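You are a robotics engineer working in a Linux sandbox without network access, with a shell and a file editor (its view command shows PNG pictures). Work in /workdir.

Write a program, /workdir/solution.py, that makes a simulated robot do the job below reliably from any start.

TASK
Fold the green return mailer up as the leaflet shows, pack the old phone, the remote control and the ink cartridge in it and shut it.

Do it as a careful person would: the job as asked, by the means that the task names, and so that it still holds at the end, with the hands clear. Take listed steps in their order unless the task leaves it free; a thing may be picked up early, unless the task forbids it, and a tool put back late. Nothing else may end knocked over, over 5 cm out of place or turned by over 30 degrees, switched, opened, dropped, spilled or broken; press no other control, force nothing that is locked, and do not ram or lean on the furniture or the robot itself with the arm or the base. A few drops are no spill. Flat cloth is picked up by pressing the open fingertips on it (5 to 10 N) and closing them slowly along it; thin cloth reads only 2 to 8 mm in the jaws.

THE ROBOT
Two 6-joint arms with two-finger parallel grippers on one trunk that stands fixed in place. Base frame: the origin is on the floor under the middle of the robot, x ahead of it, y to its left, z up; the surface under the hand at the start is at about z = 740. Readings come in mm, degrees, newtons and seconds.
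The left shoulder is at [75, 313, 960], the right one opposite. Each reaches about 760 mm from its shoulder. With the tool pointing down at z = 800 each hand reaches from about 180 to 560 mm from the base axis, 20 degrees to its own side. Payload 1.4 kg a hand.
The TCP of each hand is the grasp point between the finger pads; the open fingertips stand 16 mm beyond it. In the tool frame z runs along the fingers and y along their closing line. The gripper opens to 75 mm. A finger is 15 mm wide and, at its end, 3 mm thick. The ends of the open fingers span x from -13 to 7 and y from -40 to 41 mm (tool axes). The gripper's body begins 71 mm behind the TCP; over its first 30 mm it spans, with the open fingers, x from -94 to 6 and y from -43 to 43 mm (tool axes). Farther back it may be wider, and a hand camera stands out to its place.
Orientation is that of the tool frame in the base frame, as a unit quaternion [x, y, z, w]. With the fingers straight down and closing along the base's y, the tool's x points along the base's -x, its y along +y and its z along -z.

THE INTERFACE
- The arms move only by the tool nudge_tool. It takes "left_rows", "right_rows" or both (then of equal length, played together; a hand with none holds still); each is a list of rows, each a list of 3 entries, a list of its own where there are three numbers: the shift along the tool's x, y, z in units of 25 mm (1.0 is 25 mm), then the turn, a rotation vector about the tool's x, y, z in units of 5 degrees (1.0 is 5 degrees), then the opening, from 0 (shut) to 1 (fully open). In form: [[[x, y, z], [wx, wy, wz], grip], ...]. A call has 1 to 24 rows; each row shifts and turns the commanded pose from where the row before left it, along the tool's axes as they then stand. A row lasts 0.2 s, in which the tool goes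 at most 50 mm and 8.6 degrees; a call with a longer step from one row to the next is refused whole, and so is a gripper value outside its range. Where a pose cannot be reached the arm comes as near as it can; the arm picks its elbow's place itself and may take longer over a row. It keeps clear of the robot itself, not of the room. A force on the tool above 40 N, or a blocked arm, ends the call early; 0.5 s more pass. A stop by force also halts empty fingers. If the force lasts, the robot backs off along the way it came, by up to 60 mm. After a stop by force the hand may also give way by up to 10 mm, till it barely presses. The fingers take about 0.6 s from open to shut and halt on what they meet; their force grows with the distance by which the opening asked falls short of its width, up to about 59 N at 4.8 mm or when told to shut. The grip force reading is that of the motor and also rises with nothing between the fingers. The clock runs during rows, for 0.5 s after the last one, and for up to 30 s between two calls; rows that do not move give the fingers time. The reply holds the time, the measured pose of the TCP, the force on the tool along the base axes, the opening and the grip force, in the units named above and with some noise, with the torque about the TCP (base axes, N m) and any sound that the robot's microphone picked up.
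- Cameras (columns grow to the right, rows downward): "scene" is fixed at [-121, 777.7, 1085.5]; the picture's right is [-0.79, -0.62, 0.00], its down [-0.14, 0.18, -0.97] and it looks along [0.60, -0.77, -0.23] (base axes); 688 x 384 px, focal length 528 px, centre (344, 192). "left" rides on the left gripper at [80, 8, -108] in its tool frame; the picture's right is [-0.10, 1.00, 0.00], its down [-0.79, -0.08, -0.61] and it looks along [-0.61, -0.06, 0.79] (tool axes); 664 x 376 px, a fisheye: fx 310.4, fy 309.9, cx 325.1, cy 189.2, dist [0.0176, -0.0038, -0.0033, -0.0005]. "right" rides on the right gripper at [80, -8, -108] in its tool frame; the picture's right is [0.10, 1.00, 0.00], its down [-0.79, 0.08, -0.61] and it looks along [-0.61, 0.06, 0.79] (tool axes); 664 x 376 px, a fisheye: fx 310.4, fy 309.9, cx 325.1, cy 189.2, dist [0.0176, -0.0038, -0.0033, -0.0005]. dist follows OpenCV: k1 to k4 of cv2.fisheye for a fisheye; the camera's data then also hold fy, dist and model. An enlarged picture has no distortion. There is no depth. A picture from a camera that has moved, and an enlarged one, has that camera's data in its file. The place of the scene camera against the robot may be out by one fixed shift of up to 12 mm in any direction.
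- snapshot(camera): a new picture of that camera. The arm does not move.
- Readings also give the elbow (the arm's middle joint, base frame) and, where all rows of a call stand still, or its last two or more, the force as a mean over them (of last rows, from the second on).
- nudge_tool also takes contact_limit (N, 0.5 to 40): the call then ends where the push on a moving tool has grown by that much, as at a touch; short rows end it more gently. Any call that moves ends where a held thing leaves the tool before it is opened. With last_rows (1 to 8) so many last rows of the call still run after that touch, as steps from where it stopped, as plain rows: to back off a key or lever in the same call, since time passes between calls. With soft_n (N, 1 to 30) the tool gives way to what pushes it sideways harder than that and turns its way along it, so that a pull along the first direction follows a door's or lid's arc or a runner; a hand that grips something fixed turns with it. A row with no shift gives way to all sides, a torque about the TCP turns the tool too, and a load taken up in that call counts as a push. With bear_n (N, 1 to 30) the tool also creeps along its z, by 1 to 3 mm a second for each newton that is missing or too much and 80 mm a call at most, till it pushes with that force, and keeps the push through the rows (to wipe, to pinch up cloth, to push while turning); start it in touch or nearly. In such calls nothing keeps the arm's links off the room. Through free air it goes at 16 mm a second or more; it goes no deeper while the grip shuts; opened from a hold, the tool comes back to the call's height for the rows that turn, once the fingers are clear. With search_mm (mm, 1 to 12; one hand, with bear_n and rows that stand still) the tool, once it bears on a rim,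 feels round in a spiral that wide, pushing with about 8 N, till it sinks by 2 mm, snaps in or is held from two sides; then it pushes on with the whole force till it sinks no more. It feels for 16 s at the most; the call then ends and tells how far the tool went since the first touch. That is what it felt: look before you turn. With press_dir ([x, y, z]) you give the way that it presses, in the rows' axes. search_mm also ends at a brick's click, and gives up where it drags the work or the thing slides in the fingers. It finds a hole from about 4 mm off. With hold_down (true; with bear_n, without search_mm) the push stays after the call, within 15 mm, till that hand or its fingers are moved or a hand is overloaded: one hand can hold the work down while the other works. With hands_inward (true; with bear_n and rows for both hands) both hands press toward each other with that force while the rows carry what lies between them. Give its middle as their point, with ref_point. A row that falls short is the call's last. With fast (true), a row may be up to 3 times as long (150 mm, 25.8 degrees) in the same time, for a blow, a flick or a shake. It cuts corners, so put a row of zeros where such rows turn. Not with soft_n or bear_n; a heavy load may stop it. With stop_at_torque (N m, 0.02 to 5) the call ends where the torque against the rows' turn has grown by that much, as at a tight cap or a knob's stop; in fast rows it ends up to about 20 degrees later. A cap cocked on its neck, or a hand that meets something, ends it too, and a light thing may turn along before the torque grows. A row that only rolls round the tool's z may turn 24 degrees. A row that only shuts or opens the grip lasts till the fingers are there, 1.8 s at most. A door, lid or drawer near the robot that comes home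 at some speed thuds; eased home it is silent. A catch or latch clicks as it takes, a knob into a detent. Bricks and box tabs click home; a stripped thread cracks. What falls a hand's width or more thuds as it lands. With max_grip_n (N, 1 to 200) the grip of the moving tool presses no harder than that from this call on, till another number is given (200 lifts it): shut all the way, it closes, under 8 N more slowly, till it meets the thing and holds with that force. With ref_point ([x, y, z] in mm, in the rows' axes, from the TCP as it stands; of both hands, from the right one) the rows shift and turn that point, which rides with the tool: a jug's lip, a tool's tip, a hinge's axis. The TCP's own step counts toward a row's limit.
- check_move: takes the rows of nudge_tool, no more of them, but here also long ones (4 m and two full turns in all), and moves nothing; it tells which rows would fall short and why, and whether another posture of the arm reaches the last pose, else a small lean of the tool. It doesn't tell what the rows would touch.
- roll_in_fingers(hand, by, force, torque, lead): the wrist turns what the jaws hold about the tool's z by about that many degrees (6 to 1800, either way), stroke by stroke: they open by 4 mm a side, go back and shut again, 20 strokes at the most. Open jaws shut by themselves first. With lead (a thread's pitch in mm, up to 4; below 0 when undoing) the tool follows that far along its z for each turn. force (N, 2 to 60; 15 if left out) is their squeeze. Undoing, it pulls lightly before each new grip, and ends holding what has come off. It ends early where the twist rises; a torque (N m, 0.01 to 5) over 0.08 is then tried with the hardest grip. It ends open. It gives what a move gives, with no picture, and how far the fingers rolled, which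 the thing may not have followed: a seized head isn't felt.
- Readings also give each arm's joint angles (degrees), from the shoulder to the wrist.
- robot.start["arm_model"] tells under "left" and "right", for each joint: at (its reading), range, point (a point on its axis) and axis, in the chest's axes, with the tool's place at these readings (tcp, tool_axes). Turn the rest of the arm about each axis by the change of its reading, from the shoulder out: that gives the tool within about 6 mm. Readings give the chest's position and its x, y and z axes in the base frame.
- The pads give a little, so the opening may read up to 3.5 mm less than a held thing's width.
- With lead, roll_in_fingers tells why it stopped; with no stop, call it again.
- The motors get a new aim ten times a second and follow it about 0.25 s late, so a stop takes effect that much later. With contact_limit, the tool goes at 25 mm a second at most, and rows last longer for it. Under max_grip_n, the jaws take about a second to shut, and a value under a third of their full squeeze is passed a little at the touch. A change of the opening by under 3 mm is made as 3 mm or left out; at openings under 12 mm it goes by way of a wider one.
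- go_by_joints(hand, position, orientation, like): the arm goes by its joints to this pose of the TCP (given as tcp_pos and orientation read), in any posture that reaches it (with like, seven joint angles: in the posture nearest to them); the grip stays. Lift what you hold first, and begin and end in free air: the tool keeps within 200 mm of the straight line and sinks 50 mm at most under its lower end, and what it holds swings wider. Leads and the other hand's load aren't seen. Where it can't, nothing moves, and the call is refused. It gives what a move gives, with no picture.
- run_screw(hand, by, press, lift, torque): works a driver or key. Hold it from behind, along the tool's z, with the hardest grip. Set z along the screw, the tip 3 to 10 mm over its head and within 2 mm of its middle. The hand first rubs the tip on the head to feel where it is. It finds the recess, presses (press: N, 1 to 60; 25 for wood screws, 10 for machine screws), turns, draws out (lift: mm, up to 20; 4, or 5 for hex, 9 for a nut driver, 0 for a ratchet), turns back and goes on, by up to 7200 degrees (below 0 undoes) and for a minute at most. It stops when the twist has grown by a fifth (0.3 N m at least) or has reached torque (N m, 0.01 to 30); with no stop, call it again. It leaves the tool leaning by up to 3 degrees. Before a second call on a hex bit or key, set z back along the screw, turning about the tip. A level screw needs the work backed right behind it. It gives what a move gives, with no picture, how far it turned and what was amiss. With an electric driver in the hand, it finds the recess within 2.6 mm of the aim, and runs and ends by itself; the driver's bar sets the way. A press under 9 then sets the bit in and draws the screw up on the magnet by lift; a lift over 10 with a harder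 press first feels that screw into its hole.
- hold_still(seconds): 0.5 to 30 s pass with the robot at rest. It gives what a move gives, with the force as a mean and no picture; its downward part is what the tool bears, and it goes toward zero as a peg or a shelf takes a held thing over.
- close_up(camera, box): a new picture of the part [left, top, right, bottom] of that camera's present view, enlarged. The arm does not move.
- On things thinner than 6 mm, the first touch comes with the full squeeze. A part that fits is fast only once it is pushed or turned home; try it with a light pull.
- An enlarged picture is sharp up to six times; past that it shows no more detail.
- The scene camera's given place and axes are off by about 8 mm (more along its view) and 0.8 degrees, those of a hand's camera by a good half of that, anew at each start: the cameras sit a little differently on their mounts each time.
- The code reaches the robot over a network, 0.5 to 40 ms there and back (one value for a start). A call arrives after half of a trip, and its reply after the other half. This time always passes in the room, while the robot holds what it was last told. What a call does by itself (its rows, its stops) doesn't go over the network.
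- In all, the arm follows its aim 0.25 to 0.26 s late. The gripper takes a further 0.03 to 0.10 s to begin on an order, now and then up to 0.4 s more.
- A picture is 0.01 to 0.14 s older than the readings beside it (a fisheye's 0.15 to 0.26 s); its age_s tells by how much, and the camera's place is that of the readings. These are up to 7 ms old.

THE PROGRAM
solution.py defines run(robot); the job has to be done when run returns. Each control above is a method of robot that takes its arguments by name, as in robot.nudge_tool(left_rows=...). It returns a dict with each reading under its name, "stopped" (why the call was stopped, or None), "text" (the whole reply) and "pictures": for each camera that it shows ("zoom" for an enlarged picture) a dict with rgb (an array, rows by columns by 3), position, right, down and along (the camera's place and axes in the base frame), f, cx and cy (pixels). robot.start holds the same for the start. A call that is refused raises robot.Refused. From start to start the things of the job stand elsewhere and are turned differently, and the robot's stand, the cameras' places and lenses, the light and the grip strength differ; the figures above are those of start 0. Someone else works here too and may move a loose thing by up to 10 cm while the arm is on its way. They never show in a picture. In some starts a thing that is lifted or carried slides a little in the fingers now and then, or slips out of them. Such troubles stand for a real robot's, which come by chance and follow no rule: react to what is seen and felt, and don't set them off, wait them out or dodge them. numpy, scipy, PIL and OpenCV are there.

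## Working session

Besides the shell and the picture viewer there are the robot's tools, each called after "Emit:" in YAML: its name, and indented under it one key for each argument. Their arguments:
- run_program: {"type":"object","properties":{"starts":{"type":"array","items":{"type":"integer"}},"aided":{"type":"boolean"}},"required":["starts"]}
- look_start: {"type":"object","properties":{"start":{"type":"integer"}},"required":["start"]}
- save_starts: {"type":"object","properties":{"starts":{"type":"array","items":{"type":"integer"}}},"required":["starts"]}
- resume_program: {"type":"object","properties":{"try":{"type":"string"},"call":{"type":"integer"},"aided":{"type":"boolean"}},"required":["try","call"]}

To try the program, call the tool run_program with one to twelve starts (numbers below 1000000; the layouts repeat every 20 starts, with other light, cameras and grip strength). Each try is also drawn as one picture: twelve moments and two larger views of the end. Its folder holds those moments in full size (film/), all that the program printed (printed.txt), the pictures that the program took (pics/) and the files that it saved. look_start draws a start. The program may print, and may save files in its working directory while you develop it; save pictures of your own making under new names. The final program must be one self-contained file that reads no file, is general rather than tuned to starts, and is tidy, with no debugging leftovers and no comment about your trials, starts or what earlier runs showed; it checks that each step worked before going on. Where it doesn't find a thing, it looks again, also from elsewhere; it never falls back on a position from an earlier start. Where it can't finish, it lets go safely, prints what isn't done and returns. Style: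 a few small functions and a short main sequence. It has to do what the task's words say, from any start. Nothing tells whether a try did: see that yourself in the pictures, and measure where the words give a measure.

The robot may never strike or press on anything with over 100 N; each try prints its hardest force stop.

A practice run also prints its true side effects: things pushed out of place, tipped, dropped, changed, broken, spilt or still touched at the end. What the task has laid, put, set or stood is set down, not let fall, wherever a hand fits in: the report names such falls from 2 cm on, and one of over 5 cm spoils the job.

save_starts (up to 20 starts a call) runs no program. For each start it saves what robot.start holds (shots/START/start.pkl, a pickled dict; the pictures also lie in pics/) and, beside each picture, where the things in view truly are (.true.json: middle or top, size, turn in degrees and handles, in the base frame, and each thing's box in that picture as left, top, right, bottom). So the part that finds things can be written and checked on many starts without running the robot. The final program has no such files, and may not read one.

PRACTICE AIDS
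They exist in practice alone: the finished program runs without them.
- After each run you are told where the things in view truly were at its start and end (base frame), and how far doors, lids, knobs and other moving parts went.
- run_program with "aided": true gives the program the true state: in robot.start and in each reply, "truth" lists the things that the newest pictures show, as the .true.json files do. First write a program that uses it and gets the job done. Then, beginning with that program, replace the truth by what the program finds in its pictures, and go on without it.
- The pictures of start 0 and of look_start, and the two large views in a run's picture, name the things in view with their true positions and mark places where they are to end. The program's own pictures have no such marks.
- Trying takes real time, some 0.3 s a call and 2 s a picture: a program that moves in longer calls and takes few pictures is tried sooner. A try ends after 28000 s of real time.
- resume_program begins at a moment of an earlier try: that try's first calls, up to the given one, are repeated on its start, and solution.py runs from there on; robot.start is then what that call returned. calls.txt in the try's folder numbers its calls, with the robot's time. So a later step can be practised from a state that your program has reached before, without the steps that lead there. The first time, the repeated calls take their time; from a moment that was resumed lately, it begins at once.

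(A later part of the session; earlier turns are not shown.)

```bash
cd /workdir && cat arm.py geo.py && cat b.sh f.sh dg.sh && wc -l *.py | tail -40
```

```text
from geo import *
# -------------------------------------------------------------------- arms

JOINTS = [0, 1, 3, 4, 5, 6]
FRICTION = np.array([0.37, 0.3, 0.83, 0.6, 0.65, 0.6])  # degrees that an unloaded joint trails its aim
LOAD_FRICTION = np.array([0, 0.72, 0, 1.2, 0, 0])
STIFFNESS = np.array([80, 80, 80, 10, 10, 10]) * 1000 * np.radians(1) ** 2  # N mm for a degree of lag and of turn
TIP = 16.0


class Arm:
    """Kinematics of one arm, with the errors of its joints and of its camera's mount."""

    def __init__(self, start, name):
        model, chest = start["arm_model"][name], np.array(start["chest position"])
        self.name = name
        self.home = np.array(model["at"])[JOINTS]
        self.range = np.array(model["range"])[JOINTS]
        self.points = np.array(model["point"])[JOINTS] + chest
        self.axes = np.array([unit(model["axis"][j]) for j in JOINTS])
        self.cross = [np.cross(np.eye(3), a) for a in self.axes]
        self.tool = frame(square(model["tool_axes"]), model["tcp"] + chest)
        self.q = self.home
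        self.read(start)
        self.given_mount = inv(self.fk(self.q)) @ camera_pose(start["pictures"][name])
        self.set_errors(np.zeros(18))
        self.grip, self.pusher, self.trim, self.clear = 1.0, TIP * Z, np.eye(4), None
        self.relax()
        self.command = self.sent = self.fk(self.q)

    def set_errors(self, errors):
        self.errors = errors
        self.offset, self.shift, self.sag = errors[:6], errors[6:9], errors[9:12]
        self.mount = frame(twist(errors[12:])[:3, :3] @ self.given_mount[:3, :3],
                           self.given_mount[:3, 3] + errors[12:15])

    def read(self, reply):
        pose = frame(Rotation.from_quat(reply[self.name + "_orientation"]).as_matrix(),
                     reply[self.name + "_tcp_pos"])
        self.q = self.ik(pose, np.array(reply[self.name + "_joint angles"])[JOINTS], -5)[0]
        self.width = reply[self.name + "_gripper_width"]
        self.force = np.array(reply[self.name + "_ft_force"])

    def relax(self):
        """Aim at the present posture, without any push."""
        self.aim, self.lead, self.push = self.q, np.zeros(6), np.zeros(3)

    def chain(self, q):
        R, p, points, axes = np.eye(3), np.zeros(3), [], []
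        for point, axis, K, t in zip(self.points, self.axes, self.cross, np.radians(q - self.home)):
            points.append(R @ point + p)
            axes.append(R @ axis)
            R = R @ (np.eye(3) + np.sin(t) * K + (1 - np.cos(t)) * K @ K)
            p = points[-1] - R @ point
        return frame(R, p) @ self.tool, np.array(points), np.array(axes)

    def fk(self, q):
        return self.chain(q)[0]

    def jacobian(self, q):
        T, points, axes = self.chain(q)
        return T, np.vstack([np.radians(np.cross(axes, T[:3, 3] - points).T), axes.T])

    def ik(self, pose, q, margin=0.0):
        weight = np.array([1, 1, 1, 3, 3, 3.0])
        for _ in range(40):
            T, J = self.jacobian(q)
            miss, J = gap(T, pose) * weight, J * weight[:, None]
            if np.linalg.norm(miss) < 0.03:
                break
            step = np.linalg.solve(J.T @ J + 0.02 * np.eye(6), J.T @ miss)
            q = np.clip(q + step * min(1, 20 / np.abs(step).max()),
                        self.range[:, 0] + margin, self.range[:, 1] - margin)
        return q, np.linalg.norm(miss)

    def load(self, q):
        """Each joint's lever on the hand's weight, in units of 300 mm."""
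        T, points, axes = self.chain(q)
        return (np.cross(apply(T, (-38, 0, -110)) - points, -Z / 300) * axes).sum(1)

    def friction(self, q):
        return FRICTION + LOAD_FRICTION * np.abs(self.load(q))

    def bend(self, q):
        """True joint angles less the read ones."""
        return self.offset + np.r_[0, self.sag, 0, 0] * self.load(q)

    def true(self, q):
        return frame(p=self.shift) @ self.fk(q + self.bend(q))

    def solve(self, pose, q):
        """Joint readings at which the tool truly stands at the pose, and by how much it misses."""
        miss = 0
        for _ in range(2):
            bend = self.bend(q)
            q, miss = self.ik(frame(p=-self.shift) @ pose, q + bend, -4)
            q = q - bend
        kept = np.clip(q, self.range[:, 0] + 2.5, self.range[:, 1] - 2.5)
        return kept, miss + 4 * np.abs(kept - q).sum()

    @property
    def pose(self):
        return self.true(self.q)

    @property
    def goal(self):
        return self.true(self.aim)

    def order(self, aim, lead, grip):
        """The next pose to command on the way to the given joint aim, with the opening."""
        T, J = self.jacobian(aim)
        effort = np.r_[self.push, np.radians(np.cross(T[:3, :3] @ self.pusher, self.push))] @ J
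        target = self.fk(aim + lead + effort / STIFFNESS)
        step = gap(self.command, target)
        part = min(1, 44 / (np.linalg.norm(step[:3]) + 1e-9), 8.3 / (np.linalg.norm(step[3:]) + 1e-9))
        self.command = blend(self.command, target, part)
        self.aim, self.lead, self.grip, self.arrived = aim, lead, grip, part == 1
        return self.command.copy(), float(grip)

    def rows(self, orders):
        """Orders as rows of the robot's tools."""
        steps = [gap(np.eye(4), inv(a) @ b) for a, (b, _) in zip([self.sent] + [pose for pose, _ in orders], orders)]
        return [[(d[:3] / 25).tolist(), (d[3:] / 5).tolist(), grip] for d, (_, grip) in zip(steps, orders)]

    def lead_for(self, aim):
        """The lead that overcomes each joint's friction on the way to the aim."""
        friction = self.friction(aim)
        return np.clip(self.lead + 8 * (aim - self.aim), -friction, friction)


def camera_pose(picture):
    return frame(square([picture["right"], picture["down"], picture["along"]]), picture["position"])


def steps(start, poses, speed):
    """Poses at most `speed` mm apart along a path through the given ones."""
    path = []
    for pose in poses:
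        d = gap(start, pose)
        n = int(np.ceil(max(np.linalg.norm(d[:3]) / speed, np.linalg.norm(d[3:]) / min(7, speed / 2), 1e-6)))
        path += [blend(start, pose, (i + 1) / n) for i in range(n)]
        start = pose
    return path


class Rig:
    """The robot: moves in true poses, and keeps what is known of the mailer."""

    def __init__(self, robot):
        self.robot = robot
        self.arms = {name: Arm(robot.start, name) for name in HANDS}
        self.heard, self.tries = [], collections.Counter()
        self.box, self.angle, self.latched, self.creased = planar(340, 0, 0), {}, set(), set()
        self.place = self.edge = self.carried = None

    def __getitem__(self, name):
        return self.arms[name]

    def rehearse(self, orders):
        """Shift orders that come too near the trunk away from it, and tell what still falls short."""
        if not any(np.abs(row[:2]).max() > 0.001 for name in orders for row in self[name].rows(orders[name])):
            return None
        for _ in range(9):
            rows = {name + "_rows": self[name].rows([(frame(p=-4 * X) @ pose, grip) for pose, grip in orders[name]])
                    for name in orders}
            short = re.findall(r"(left|right) hand would fall short: row ([\d, ]+) \((.*)", self.robot.check_move(**rows)["text"])
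            if not any("robot's body" in why for _, _, why in short):
                break
            for name, numbers, why in short:
                for number in re.findall(r"\d+", numbers):
                    orders[name][int(number) - 1][0][0, 3] += 3
        return short

    def send(self, orders, **options):
        """Carry out orders; if a change in the grip ends them early, tell at which."""
        for first in range(0, len(next(iter(orders.values()))), 24):
            part = {name: poses[first:first + 24] for name, poses in orders.items()}
            trouble = self.rehearse(part)
            if not trouble:
                self.reply = self.robot.nudge_tool(**{name + "_rows": self[name].rows(part[name]) for name in part}, **options)
                self.heard += [str(self.reply[key]) for key in self.reply if "sound" in key or "hear" in key]
                trouble = self.reply["stopped"] or [self.reply[key] for key in self.reply if "out of reach" in key]
                for name, arm in self.arms.items():
                    arm.read(self.reply)
                    arm.sent = arm.fk(arm.q) if trouble else part[name][-1][0] if name in part else arm.sent
            if trouble:
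                for arm in self.arms.values():
                    arm.command = arm.sent
                if "held thing left" in trouble:
                    return first + int(re.search(r"row (\d+)", self.reply["text"])[1]) - 1
                for name in orders:
                    self[name].relax()
                raise CutShort("a move was cut short: %s" % (trouble,))

    def play(self, paths, grips, pushes):
        """Play paths of equal length, one pose to a row, while the pushes change evenly to the given ones."""
        plans, rows, stages = {name: [] for name in paths}, {name: [] for name in paths}, []
        pushes = {name: pushes.get(name, self[name].push) for name in paths}
        for name, path in paths.items():
            q = self[name].aim
            for pose in path:
                q, miss = self[name].solve(pose, q)
                if miss > 8:
                    raise Failed("the %s hand cannot reach %s" % (name, pose[:3, 3].round()))
                plans[name].append(q)
        for done, aims in enumerate(zip(*plans.values())):
            for name, push in pushes.items():
                self[name].push = self[name].push + (push - self[name].push) / (len(plans[name]) - done)
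            leads = [self[name].lead_for(aim) for name, aim in zip(plans, aims)]
            while not stages or stages[-1] < done or not all(self[name].arrived for name in plans):
                stages.append(done)
                for name, aim, lead in zip(plans, aims, leads):
                    rows[name].append(self[name].order(aim, lead, grips.get(name, self[name].grip)))
        at = self.send(rows)
        if at is not None:
            for name, plan in plans.items():
                self[name].aim = plan[stages[at]]
            self.hold(1)
            self.play({name: path[stages[at]:] for name, path in paths.items()}, grips, pushes)

    def move(self, speed=25, grips={}, pushes={}, **ways):
        """Move one hand or both, each to a pose or through a list of poses; both arrive together."""
        paths = {name: steps(self[name].goal, way if isinstance(way, list) else [way], speed)
                 for name, way in ways.items()}
        count = max(map(len, paths.values()))
        for name, path in paths.items():
            path = [self[name].goal] + path
            at = np.arange(1, count + 1) * (len(path) - 1) / count
            paths[name] = [blend(path[min(int(t), len(path) - 2)], path[min(int(t), len(path) - 2) + 1],
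                                 t - min(int(t), len(path) - 2)) for t in at]
        self.play(paths, grips, pushes)

    def bear(self, **pushes):
        """Change the forces with which hands push, where they are."""
        self.move(pushes=pushes, **{name: [self[name].goal] * 3 for name in pushes})

    def hold(self, count=1, **grips):
        """Stand still for some rows, with new openings if any are given."""
        if self.send({name: [arm.order(arm.aim, arm.lead, grips.get(name, arm.grip)) for _ in range(count)]
                      for name, arm in self.arms.items()}) is not None:
            self.hold(count)

    def squeeze(self, name, force, grip=0):
        """Shut the fingers on what lies between them with that force."""
        arm = self[name]
        self.send({name: [arm.order(arm.aim, arm.lead, grip) for _ in range(4)]}, max_grip_n=force)

    def settle(self, *names, within=0.8, tries=5):
        """In free air: work each joint up to its aim."""
        before = {name: np.inf for name in names}
        self.hold(1)
        for _ in range(tries):
            rows = {}
            for name in names:
                arm = self[name]
                off = gap(arm.pose, arm.goal)
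                if np.linalg.norm(off[:3]) > within or np.linalg.norm(off[3:]) > within:
                    miss, friction = arm.aim - arm.q, arm.friction(arm.q)
                    stuck = np.abs(arm.q - before[name]) < 0.02
                    lead = np.where(miss * arm.lead > 0, arm.lead + miss + 0.15 * stuck * friction * np.sign(miss),
                                    0.85 * friction * np.sign(miss))
                    lead = np.clip(np.where(np.abs(miss) > 0.06 + 0.1 * (np.arange(6) > 2), lead, arm.lead), -3, 3)
                    rows[name], before[name] = [arm.order(arm.aim, lead, arm.grip) for _ in range(3)], arm.q
            if not rows:
                return
            self.send(rows)

    def anchor(self, name):
        """In free air: command the aim outright, since stops and opening a grip shift the commanded pose."""
        arm = self[name]
        pose = arm.fk(arm.aim)
        arm.read(self.robot.go_by_joints(hand=name, position=pose[:3, 3].tolist(), like=np.insert(arm.aim, 2, 0).tolist(),
                                         orientation=Rotation.from_matrix(pose[:3, :3]).as_quat().tolist()))
        arm.command, arm.sent, arm.lead, arm.push = pose, pose, np.zeros(6), np.zeros(3)

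    def look(self, name):
        """A picture of a hand's camera at rest, with the joint readings that belong to it."""
        arm = self[name]
        for _ in range(4):
            before = arm.pose
            self.hold(1)
            if np.all(np.abs(gap(before, arm.pose)) < (2.5, 2.5, 2.5, 0.6, 0.6, 0.6)):
                break
        picture = self.robot.snapshot(camera=name)["pictures"][name]
        picture["hand"], picture["q"] = name, arm.ik(camera_pose(picture) @ inv(arm.given_mount), arm.q, -5)[0]
        picture["into"], picture["clear"] = arm.trim @ inv(self.camera(picture)), arm.clear
        return picture

    def camera(self, picture):
        arm = self[picture["hand"]]
        return arm.true(picture["q"]) @ arm.mount

import collections
import contextlib
import itertools
import re

import cv2
import numpy as np
from scipy.spatial.transform import Rotation

# ---------------------------------------------------------------- geometry

X, Y, Z = np.eye(3)
DOWN = np.diag([-1.0, 1.0, -1.0])
TABLE = 740.0
HANDS = ("left", "right")
SIDE = {"left": 1, "right": -1}


class Failed(Exception):
    """A step did not work and cannot be put right."""


class CutShort(Failed):
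    """The robot stopped a move early or would not make it."""


def check(condition, trouble):
    if not condition:
        raise Failed(trouble)


def unit(v):
    v = np.asarray(v, float)
    return v / np.linalg.norm(v)


def rot(axis, degrees):
    return cv2.Rodrigues(unit(axis) * np.radians(degrees))[0]


def rotvec(R):
    return np.degrees(Rotation.from_matrix(R).as_rotvec())


def frame(R=np.eye(3), p=(0, 0, 0)):
    T = np.eye(4)
    T[:3, :3], T[:3, 3] = R, p
    return T


def inv(T):
    return frame(T[:3, :3].T, -T[:3, :3].T @ T[:3, 3])


def apply(T, points):
    return np.asarray(points, float) @ T[:3, :3].T + T[:3, 3]


def hinge(point, axis, degrees):
    R = rot(axis, degrees)
    return frame(R, point - R @ np.asarray(point, float))


def twist(x):
    return frame(Rotation.from_rotvec(np.radians(x[3:6])).as_matrix(), x[:3])


def gap(A, B):
    """Shift and turn that lead from pose A to pose B, in the outer frame."""
    return np.r_[B[:3, 3] - A[:3, 3], rotvec(B[:3, :3] @ A[:3, :3].T)]


def blend(A, B, t):
    d = gap(A, B) * t
    return frame(twist(d)[:3, :3] @ A[:3, :3], A[:3, 3] + d[:3])


def planar(x, y, yaw, z=TABLE):
    return frame(rot(Z, yaw), (x, y, z))


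def heading(T):
    return np.degrees(np.arctan2(T[1, 0], T[0, 0]))


def square(axes):
    u, _, vt = np.linalg.svd(np.array(axes, float).T)
    return u @ vt


def minimise(misses, x, soft, rounds):
    """Gauss-Newton that discounts misses beyond `soft`: the best x, its misses and its covariance."""
    x = np.array(x, float)
    for _ in range(rounds):
        r = misses(x)
        J = np.array([(misses(x + d) - r) / 0.01 for d in 0.01 * np.eye(len(x))]).T
        for _ in range(4):
            weighted = J.T / (1 + (r / soft) ** 2)
            step = -np.linalg.solve(weighted @ J, weighted @ r)
            x, r = x + step, r + J @ step
    return x, misses(x), np.linalg.inv(weighted @ J)

#!/bin/bash
cd /workdir && python3 build.py geo.py arm.py eye.py card.py moves.py table.py fold.py tray.py spot.py things.py lid.py dev.py exp.py && python3 -c "import ast;ast.parse(open('solution.py').read())"
#!/bin/bash
cd /workdir && python3 build.py geo.py arm.py eye.py card.py moves.py table.py fold.py tray.py spot.py things.py lid.py job.py && cat head.py solution.py > s.tmp && mv s.tmp solution.py && python3 -c "import ast;ast.parse(open('solution.py').read())"
#!/bin/bash
cd /workdir; ./last.sh $1 400 | grep -a "^==\|END\|FAILED\|SAY\|Error" | sed "s/[':,{}]//g; s/the force on the tool passed.*//; s/a move was cut short//" | awk '/^END/{m=999;for(i=3;i<=NF;i+=2) if($i<m) m=$i; print "END n" (NF-1)/2, "min", m; next} {print}' | cut -c1-150
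    25 rect.py
    14 rect2.py
  1828 solution.py
    86 spot.py
    83 spot_old.py
    16 t.py
     4 t1.py
     6 t10.py
    20 t11.py
    17 t12.py
    17 t13.py
    29 t14.py
     2 t15.py
    10 t16.py
    21 t17.py
     9 t18.py
    14 t19.py
     8 t2.py
    13 t20.py
    17 t21.py
     4 t22.py
     6 t23.py
    14 t24.py
    16 t25.py
    18 t26.py
    25 t27.py
    16 t3.py
    17 t4.py
    15 t5.py
    16 t6.py
    13 t7.py
    25 t8.py
    11 t9.py
   132 table.py
   172 things.py
   187 things_old.py
   144 tray.py
    68 vis.py
    16 viz.py
  6671 total
```

```bash
cd /workdir && cat moves.py table.py tray.py job.py head.py
```

```text
from card import *
# --------------------------------------------------------------- basic moves


def other(name):
    return HANDS[name == "left"]


def tool(p, lean=0, toward=0, yaw=0, at=(0, 0, TIP)):
    """The hand with its point `at` on p, turned by yaw and leaning toward the heading `toward`."""
    R = rot(rot(Z, toward) @ Y, lean) @ rot(Z, yaw) @ DOWN
    return frame(R, np.array(p, float) - R @ np.array(at, float))


def standing(p, lean=0, toward=0, yaw=0):
    """The shut hand with the lowest corner of its fingertips at the height of p."""
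    pose = tool(p, lean, toward, yaw)
    lowest = apply(pose, [(x, y, TIP) for x in (-5, 6) for y in (-2.5, 2.5)])[:, 2].min()
    return frame(p=(p[2] - lowest) * Z) @ pose


def raised(pose, height):
    return frame(p=height * Z) @ pose


def aloft(pose):
    return raised(pose, max(0, TABLE + 150 - pose[2, 3]))


def approach(rig, grip, **poses):
    """Come to the poses from above."""
    rig.move(speed=40, grips={name: grip for name in poses},
             **{name: [aloft(blend(rig[name].goal, pose, 0.85)), pose] for name, pose in poses.items()})


def press(rig, force, **poses):
    approach(rig, 0, **{name: raised(p, 40) for name, p in poses.items()})
    set_down(rig, force, **poses)


def set_down(rig, force, **poses):
    """Set shut fingertips down from above and keep them bearing down."""
    rig.move(speed=12, **{name: raised(p, 6) for name, p in poses.items()})
    rig.settle(*poses, within=1.5, tries=2)
    rig.move(speed=4, **{name: raised(p, -0.5) for name, p in poses.items()})
    for share in (min(3, force), force):
        rig.bear(**{name: -share * Z for name in poses})


def lift(rig, height, *names):
    """Stop bearing down and rise."""
    for name in names:
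        rig[name].push, rig[name].pusher = 0 * Z, TIP * Z
    rig.move(speed=15, **{name: raised(rig[name].goal, height) for name in names})


def pinch(rig, name, grasp, opening=0.5, force=200):
    """Come along the fingers' length and take card between them."""
    approach(rig, opening, **{name: grasp @ frame(p=-60 * Z)})
    rig.settle(name, within=2, tries=2)
    rig.move(speed=12, **{name: grasp})
    rig.squeeze(name, force)
    check(rig[name].width > 1.2, "the fingers found no card")


def let_go(rig, name, back=85, wider=18):
    """Open a pinch, draw the fingers back along their length, but hardly toward the trunk, and park."""
    arm = rig[name]
    arm.relax()
    rig.hold(2)
    rig.hold(3, **{name: max(arm.grip, min(1, (arm.width + wider) / 75))})
    arm.relax()
    arm.pusher, away = TIP * Z, -arm.goal[:3, 2]
    away[0] = max(away[0], np.interp(arm.goal[0, 3], (330, 400), (0, -0.6)))
    rig.move(speed=20, **{name: frame(p=back * unit(away)) @ arm.goal})
    park(rig, name)


def lookout(rig, name):
    s = SIDE[name]
    return tool((320, np.clip(rig.box[1, 3], -120, 40) + s * 250, TABLE + 220), 20, s * 100, -s * 80)


def park(rig, *names):
    """Go up and aside, to where the hands' cameras see the mailer."""
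    names = [name for name in names if np.abs(gap(rig[name].goal, lookout(rig, name))).max() > 25]
    for name in names:
        rig[name].push, rig[name].pusher = 0 * Z, TIP * Z
    try:
        if names:
            rig.move(speed=40, **{name: aloft(rig[name].goal) for name in names})
            rig.move(speed=40, grips={name: 1 for name in names}, **{name: lookout(rig, name) for name in names})
    except Failed:
        for name in names:
            rig[name].aim = rig[name].solve(lookout(rig, name), rig[name].home)[0]
    for name in names:
        rig.anchor(name)


def track(rig, hands=HANDS, worked=()):
    """Look where the mailer is and how far its panels are folded."""
    park(rig, *hands)
    angles, fits = {**{part: 0 for part in worked}, **rig.angle}, []
    for turn, anywhere in itertools.product((0, 25, -25), (False, True)):
        if not anywhere:
            if turn:
                rig.move(speed=40, **{name: raised(lookout(rig, name), 30) @ frame(rot(Z, turn)) for name in hands})
            pictures = [rig.look(name) for name in hands]
        fits.append(fit_mailer(pictures, rig.box, angles, worked, anywhere))
        if fits[-1][2] > 0.88:
            break
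    box, angle, quality = max(fits, key=lambda fit: fit[2])
    check(quality > 0.78, "the mailer is not to be seen as it should be")
    rig.box, rig.angle = box, angle


def attempt(rig, what, done, step, *args, hands=HANDS, worked=(), goes=8):
    """Repeat a step till it has worked, with a look at the mailer after each go."""
    for _ in range(goes):
        if done():
            return
        try:
            step(rig, *args)
        except (Failed, rig.robot.Refused) as trouble:
            print("%s: %s" % (what, trouble))
            back_off(rig, *sorted(hands, key=lambda name: name not in what))
        track(rig, hands, worked)
    check(done(), what)


def back_off(rig, *names):
    """After a mishap: let go of everything and draw back, hand by hand, since one may be in the other's way."""
    for name in names * 3:
        arm = rig[name]
        try:
            if np.abs(gap(arm.pose, lookout(rig, name))).max() > 25:
                let_go(rig, name, 70 * (arm.pose[2, 3] < TABLE + 230), 75)
        except (Failed, rig.robot.Refused):
            with contextlib.suppress(rig.robot.Refused):
                arm.aim = arm.solve(frame(p=(15, 0, 20)) @ arm.pose, arm.q)[0]
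                rig.anchor(name)
from moves import *
# ---------------------------------------------------- the table and the blank

HIGH_VIEWS = [((300, 220, 950), 0, 0, 0), ((350, 200, 940), 25, 180, 0), ((330, 70, 930), 15, 150, -20)]
LOW_VIEWS = [((290, 130, 900), 0, 0, 0), ((250, 120, 810), 25, 90, -20), ((400, 100, 820), 20, 0, -80),
             ((330, 20, 830), 25, 150, -30), ((380, 130, 800), 15, -90, 30), ((260, 50, 850), 10, 180, -100),
             ((400, 130, 860), 30, 60, -60)]
CELL = 4
CELLS = np.dstack(np.meshgrid(np.arange(100, 900, CELL), np.arange(-600, 600, CELL), indexing="ij"))


def tour(rig, name, views):
    """Pictures of one hand from its lookout and from the given poses."""
    s, pictures = SIDE[name], [rig.look(name)]
    for (x, y, z), lean, toward, yaw in views:
        try:
            rig.move(speed=40, **{name: tool((x, s * y, z), lean, s * toward, s * yaw)})
        except Failed:
            continue
        pictures.append(rig.look(name))
    park(rig, name)
    return pictures


def survey(rig, views):
    """Calibrate both arms on pictures of the flat blank, and so find it; gives the pictures."""
    for _ in range(3):
        park(rig, *HANDS)
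        tours = {name: tour(rig, name, views) for name in HANDS}
        pictures, good = tours["left"] + tours["right"], []
        for picture in pictures:
            box = fit_mailer([picture], rig.box, {}, anywhere=True)[0]
            picture["blank"], picture["spread"], picture["edges"] = fit_blank(picture, picture["into"] @ box)
            if picture["edges"] > 80:
                good.append(picture)
                rig.box = box
        if len(good) > 0.7 * len(pictures):
            tips = {name: (tours[name][0], finger_tips(tours[name], rig[name])) for name in HANDS}
            for name in HANDS:
                rig[name].clear = cv2.erode(np.float32(never_dark(tours[name]) > 0.7), np.ones((9, 9)))
            rig.box, misses = calibrate(rig, good, tips, rig.box)
            if np.mean(np.abs(misses) > 5) < 0.03:
                for name, (picture, *_) in tours.items():
                    if picture["edges"] > 80:
                        rig[name].trim = picture["blank"] @ inv(rig.box) @ rig.camera(picture)
                return [dict(p, into=inv(rig.camera(p)), clear=rig[p["hand"]].clear) for p in pictures]
    raise Failed("the flat mailer was not found")


def from_above(pictures, height):
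    """The mean colours that the pictures show on the cells of a level plane, and which cells are seen at all."""
    sums, counts = 0, 0
    for picture in pictures:
        points = apply(picture["into"], np.dstack([CELLS, np.full(CELLS.shape[:2], TABLE + height)]))
        pixels = project(picture, points)
        seen = (sample(picture["clear"], pixels) > 0.99) & (points[..., 2] > 0)
        sums, counts = sums + sample(colours(picture), pixels) * seen[..., None], counts + seen
    return sums / np.maximum(counts, 1)[..., None], counts > 0


def footprint(box, margin):
    """The cells that the flat blank covers, with a margin."""
    corners = (apply(box, np.c_[OUTLINE, 0 * OUTLINE[:, 0]])[:, :2] - CELLS[0, 0]) / CELL
    outside = cv2.fillPoly(np.ones(CELLS.shape[:2], np.uint8), [np.round(corners[:, ::-1]).astype(np.int32)], 0)
    return cv2.distanceTransform(outside, cv2.DIST_L2, 3) * CELL <= margin


def plan(rig, pictures):
    """Note the table's left edge, and choose free places for the blank in good reach: a straight one and a turned one."""
    top, seen = from_above(pictures, 0)
    wood = np.where(seen & ~footprint(rig.box, 8), top[..., 1], 1)
    x, y = CELLS[:, 0, 0], CELLS[0, :, 1]
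    taken = (wood < 0.4) & (x > 285)[:, None]
    table = np.percentile(wood[(x > 280) & (x < 700)], 60, axis=0)
    rig.edge = y[np.cumsum((table - 0.85) * (y > 150)).argmax()]

    def cost(place):
        box = planar(*place)
        room = footprint(box, 8)
        for spot in apply(box, [(u, s * v, 0) for u, v in ((0, 262), (85, 158)) for s in (1, -1)]):
            room |= np.linalg.norm(CELLS - spot[:2], axis=2) < 22
        a, b, _ = place
        return (taken & room).sum() + ((a - 348 + 0.1 * abs(b)) / 5) ** 2 + (b / 20) ** 2 + 3 * max(0, 340 - a)

    straight = min(itertools.product(range(328, 357, 4), range(-88, 41, 8), [0]), key=cost)
    turned = min(itertools.product(range(324, 337, 4), range(-24, 25, 8), (-24, 24)), key=cost)
    return planar(*straight), planar(*turned)


def drag(rig, goal):
    """Draw the flat blank to the goal by two fingertips on its side walls."""
    def tip(name):
        p = apply(rig.box, (25, SIDE[name] * 150, CARD))
        x, y, _ = rig[name].points[0] - p
        return standing(p, np.interp(np.hypot(x, y), (435, 590), (0, 40)), np.degrees(np.arctan2(y, x)), -SIDE[name] * 70)

    press(rig, 5, **{name: tip(name) for name in HANDS})
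    end = {name: goal @ inv(rig.box) @ rig[name].pose for name in HANDS}
    way = {name: unit(end[name][:3, 3] - rig[name].pose[:3, 3]) for name in HANDS}
    rig.move(speed=8, pushes={name: -5 * Z + 2 * way[name] for name in HANDS},
             **{name: frame(p=3 * way[name]) @ end[name] for name in HANDS})
    rig.settle(*HANDS, within=2.5, tries=4)
    for name in HANDS:
        rig[name].relax()
    rig.hold(2)
    lift(rig, 60, *HANDS)
    rig.box = goal


def stands_at(rig, goal, within):
    off = gap(rig.box, goal)
    return np.linalg.norm(off[:2]) < within and abs(off[5]) < within / 3


def place_blank(rig, goal):
    """Draw the blank to the goal, or near it if something stops it short."""
    within = itertools.chain((9, 9, 14), itertools.repeat(20))
    attempt(rig, "bringing the blank into place", lambda: stands_at(rig, goal, next(within)), drag, goal)


def lay_out(rig):
    """Find the blank, bring it to a good place and calibrate the arms on it there.

    If it has to stay near the trunk, it is turned for a start, which gives more room at the front wall.
    """
    rig.move(speed=40, **{name: frame(p=min(0, 280 - rig[name].goal[0, 3]) * X) @ rig[name].goal for name in HANDS})
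    straight, turned = plan(rig, survey(rig, HIGH_VIEWS))
    place_blank(rig, straight)
    rig.place = planar(*rig.box[:2, 3], 0)
    if rig.box[0, 3] < 334:
        place_blank(rig, turned)
    survey(rig, LOW_VIEWS)
from fold import *
# --------------------------------------------------------- building the tray

WORK_X = 365


def raise_back_wall(rig, name, start, end):
    """Take the back wall, which stands at `start` degrees, by the ear on the hand's side and turn it up."""
    s, arm, helper = SIDE[name], rig[name], rig[other(name)]
    grasp = tool((88 + start / 5, s * 95.5, 22), end - 47, 0, 0)

    def turned(angle):
        return rig.box @ hinge((56.5, 0, CARD / 2), Y, -angle) @ grasp

    pinch(rig, name, turned(start), 0.4)
    arm.pusher = apply(inv(grasp), (56.5, s * 95, 0))
    if start:
        slide = planar(WORK_X + 5, rig.place[1, 3], 0) @ inv(rig.box)
        rig.move(speed=6, **{hand.name: slide @ hand.goal for hand in (arm, helper) if hand.width < 10})
        rig.box = slide @ rig.box
        if helper.width < 10:
            let_go(rig, helper.name)
    rig.move(speed=8, pushes={name: -3 * Z}, **{name: turned(start + 3)})
    rig.move(speed=8, pushes={name: -5 * Z}, **{name: [turned(a) for a in np.linspace(start + 8, end, 6)]})
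    rig.hold(1)
    check(arm.width > 1.2, "the back wall's ear slipped away")
    rig.box, rig.angle["back"] = frame(p=gap(arm.goal, arm.pose)[:3] * (1, 1, 0)) @ rig.box, end - 3


def side_wall(rig, name, u, tilt):
    s = SIDE[name]
    return Flap(rig, name, name + " outer", (u, s * 98.2, s * 90), 73.2, -s * 90, tilt=tilt)


def roll(rig, name):
    """With the open fingers astride a curled side, raise its outer wall and roll its inner wall into the tray."""
    flap = side_wall(rig, name, -13, 25)
    outer = rig.angle[name + " outer"]
    slope = min(outer + rig.angle.get(name + " top", 0) + rig.angle[name + " inner"], 160)

    def on_inner_wall(first, second, lean, off=0):
        first = max(first, outer)
        x, _, z = rot(Y, -first) @ X * 76.5 + rot(Y, -max(first + second, slope)) @ X * 42
        return flap.tip(x + off, z, lean, 31)

    behind = on_inner_wall(0, 0, 48, 40)
    rig.move(speed=30, grips={name: 62 / 75}, **{name: [raised(behind, 70), behind]})
    for angles in ((0, 0, 48), (outer + 8, 58, 48), (58, 66, 46), (72, 70, 42), (85, 74, 37)):
        flap.go(8, on_inner_wall(*angles), (-1.5, 0, 0))
        check(np.linalg.norm(gap(flap.arm.goal, flap.arm.pose)[:3]) < 20, "the side is caught")
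    flap.go(8, flap.tip(-50, 80, 30, 31), (-1.5, 0, 0))
    rig.angle.update({name + " outer": 50, name + " top": 36, name + " inner": 74})
    for z, lean, width in ((48, 12, 55), (42, 0, 48), (30, 0, 38), (18, 0, 28)):
        rig.move(speed=5, grips={name: width / 75}, pushes={name: flap.H[:3, :3] @ (-1, 0, -2)},
                 **{name: flap.tip(1.4, z, lean, -width / 2)})
    rig.move(speed=5, **{name: flap.tip(1.4, 20, 0, -7)})
    rig.hold(4, **{name: 12 / 75})


def latch(rig, name):
    """Bear on the wall's top with the palm, squeeze the tabs along the floor into their slots, ease the grip and press them home."""
    flap, arm = side_wall(rig, name, 10, 35), rig[name]

    def bear(*forces, z=8, lean=0):
        arm.pusher = np.array([6, 0, -66])
        for force in forces:
            if force < 17 or np.linalg.norm(arm.force) < 30:
                flap.go(3, [flap.tip(1.4 - 1.1 * lean, z, lean, -5)] * 3, force * np.array([-0.1, -0.1 * SIDE[name], -1]))
                rig.hold(2)

    rig.heard = []
    for load in (14, 12, 16, 10, 14):
        bear(0, z=16)
        rig.hold(2, **{name: 14 / 75})
        with contextlib.suppress(CutShort):
            bear(6, load)
            for squeeze in (55, 2):
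                rig.squeeze(name, squeeze)
            check(6 < arm.width < 14, "the fingers do not hold the side's two walls")
            bear(16, 19, 22)
            rig.hold(20, **{name: 14 / 75})
        if "click" in str(rig.heard):
            break
    check("click" in str(rig.heard), "the tabs did not click")
    bear(6)
    rig.hold(3, **{name: 32 / 75})
    bear(12, 16, 19, lean=-6)
    rig.robot.hold_still(seconds=6)
    bear(0, z=16)
    let_go(rig, name, wider=0)


def roll_and_latch(rig, name):
    """Roll a side and latch it, unless it is seen to stand by itself."""
    track(rig, [name], [name + " outer", name + " inner"])
    if rig.angle[name + " outer"] < 82:
        check(abs(heading(rig.box)) < 9, "the tray stands askew")
        roll(rig, name)
        latch(rig, name)
    rig.angle.update({name + " outer": 90, name + " top": 87, name + " inner": 93, "front": 88, "back": 89})
    rig.latched.add(name)


def build_side(rig, name):
    """Roll one side over the ears while the other hand holds the finished side, or else the back wall.

    The back wall is kept a little short of upright, so that the lid's wing stays out of the side's way.
    """
    holder = other(name)
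    if holder in rig.latched:
        pinch(rig, holder, side_wall(rig, holder, 5, 35).tip(1.4, 26, 0, -5), 0.45, 15)
        if rig.box[0, 3] < WORK_X - 5 or abs(heading(rig.box)) > 6:
            rig.box = planar(WORK_X + 5, rig.place[1, 3], 0)
            rig.move(speed=6, **{holder: side_wall(rig, holder, 5, 35).tip(1.4, 26, 0, -5)})
        rig.bear(**{holder: -5 * Z})
    else:
        if rig.angle.get("back", 0) < 30:
            raise_back_wall(rig, name, 0, 47)
        raise_back_wall(rig, holder, rig.angle["back"], 88)
    attempt(rig, "rolling the %s side" % name, lambda: name in rig.latched, roll_and_latch, name, hands=[name],
            worked=[name + " outer", name + " inner"], goes=3)
    let_go(rig, holder)


def build_tray(rig):
    first = near_hand(rig)
    for name in (first, other(first)):
        attempt(rig, "building the %s side" % name, lambda: name in rig.latched, build_side, name, worked=["back", name + " outer"])


def slide_tray(rig, goal):
    """Pinch the front wall and slide the tray over the table."""
    name = near_hand(rig)
    grasp = tool((-57, SIDE[name] * 45, 50), yaw=-SIDE[name] * 90)
    pinch(rig, name, rig.box @ grasp, 0.4, 30)
    rig.move(speed=8, **{name: goal @ grasp})
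    rig.settle(name, within=2, tries=3)
    rig.box = goal
    let_go(rig, name, 60)


def place_tray(rig, x, y):
    goal = planar(x, y, 0)
    attempt(rig, "sliding the tray", lambda: stands_at(rig, goal, 12), slide_tray, goal)
from lid import *
# ------------------------------------------------------------------ the job

STAGES = {"laying out the blank": lay_out, "creasing its flaps": crease_flaps, "building the tray": build_tray,
          "packing the three things": pack, "shutting the mailer": close}


def run(robot):
    rig, to_do = Rig(robot), list(STAGES)
    try:
        while to_do:
            STAGES[to_do[0]](rig)
            to_do.pop(0)
        print("The mailer is folded, packed and shut.")
    except Exception as trouble:
        print("Stopped at: %s. Not done: %s." % (trouble, ", ".join(to_do)))
        back_off(rig, *HANDS)
"""Fold the return mailer, pack the phone, the remote control and the ink cartridge in it, and shut it.

Lengths are in mm and angles in degrees; poses are 4 x 4 matrices. The mailer's frame (u, v, z) lies under the
middle of its base, with u toward the lid and v to the left. The arms are calibrated on pictures of the flat blank.
After each step a model of the panels is fitted to the hands' pictures, and the step is repeated if it did not work.
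"""
```

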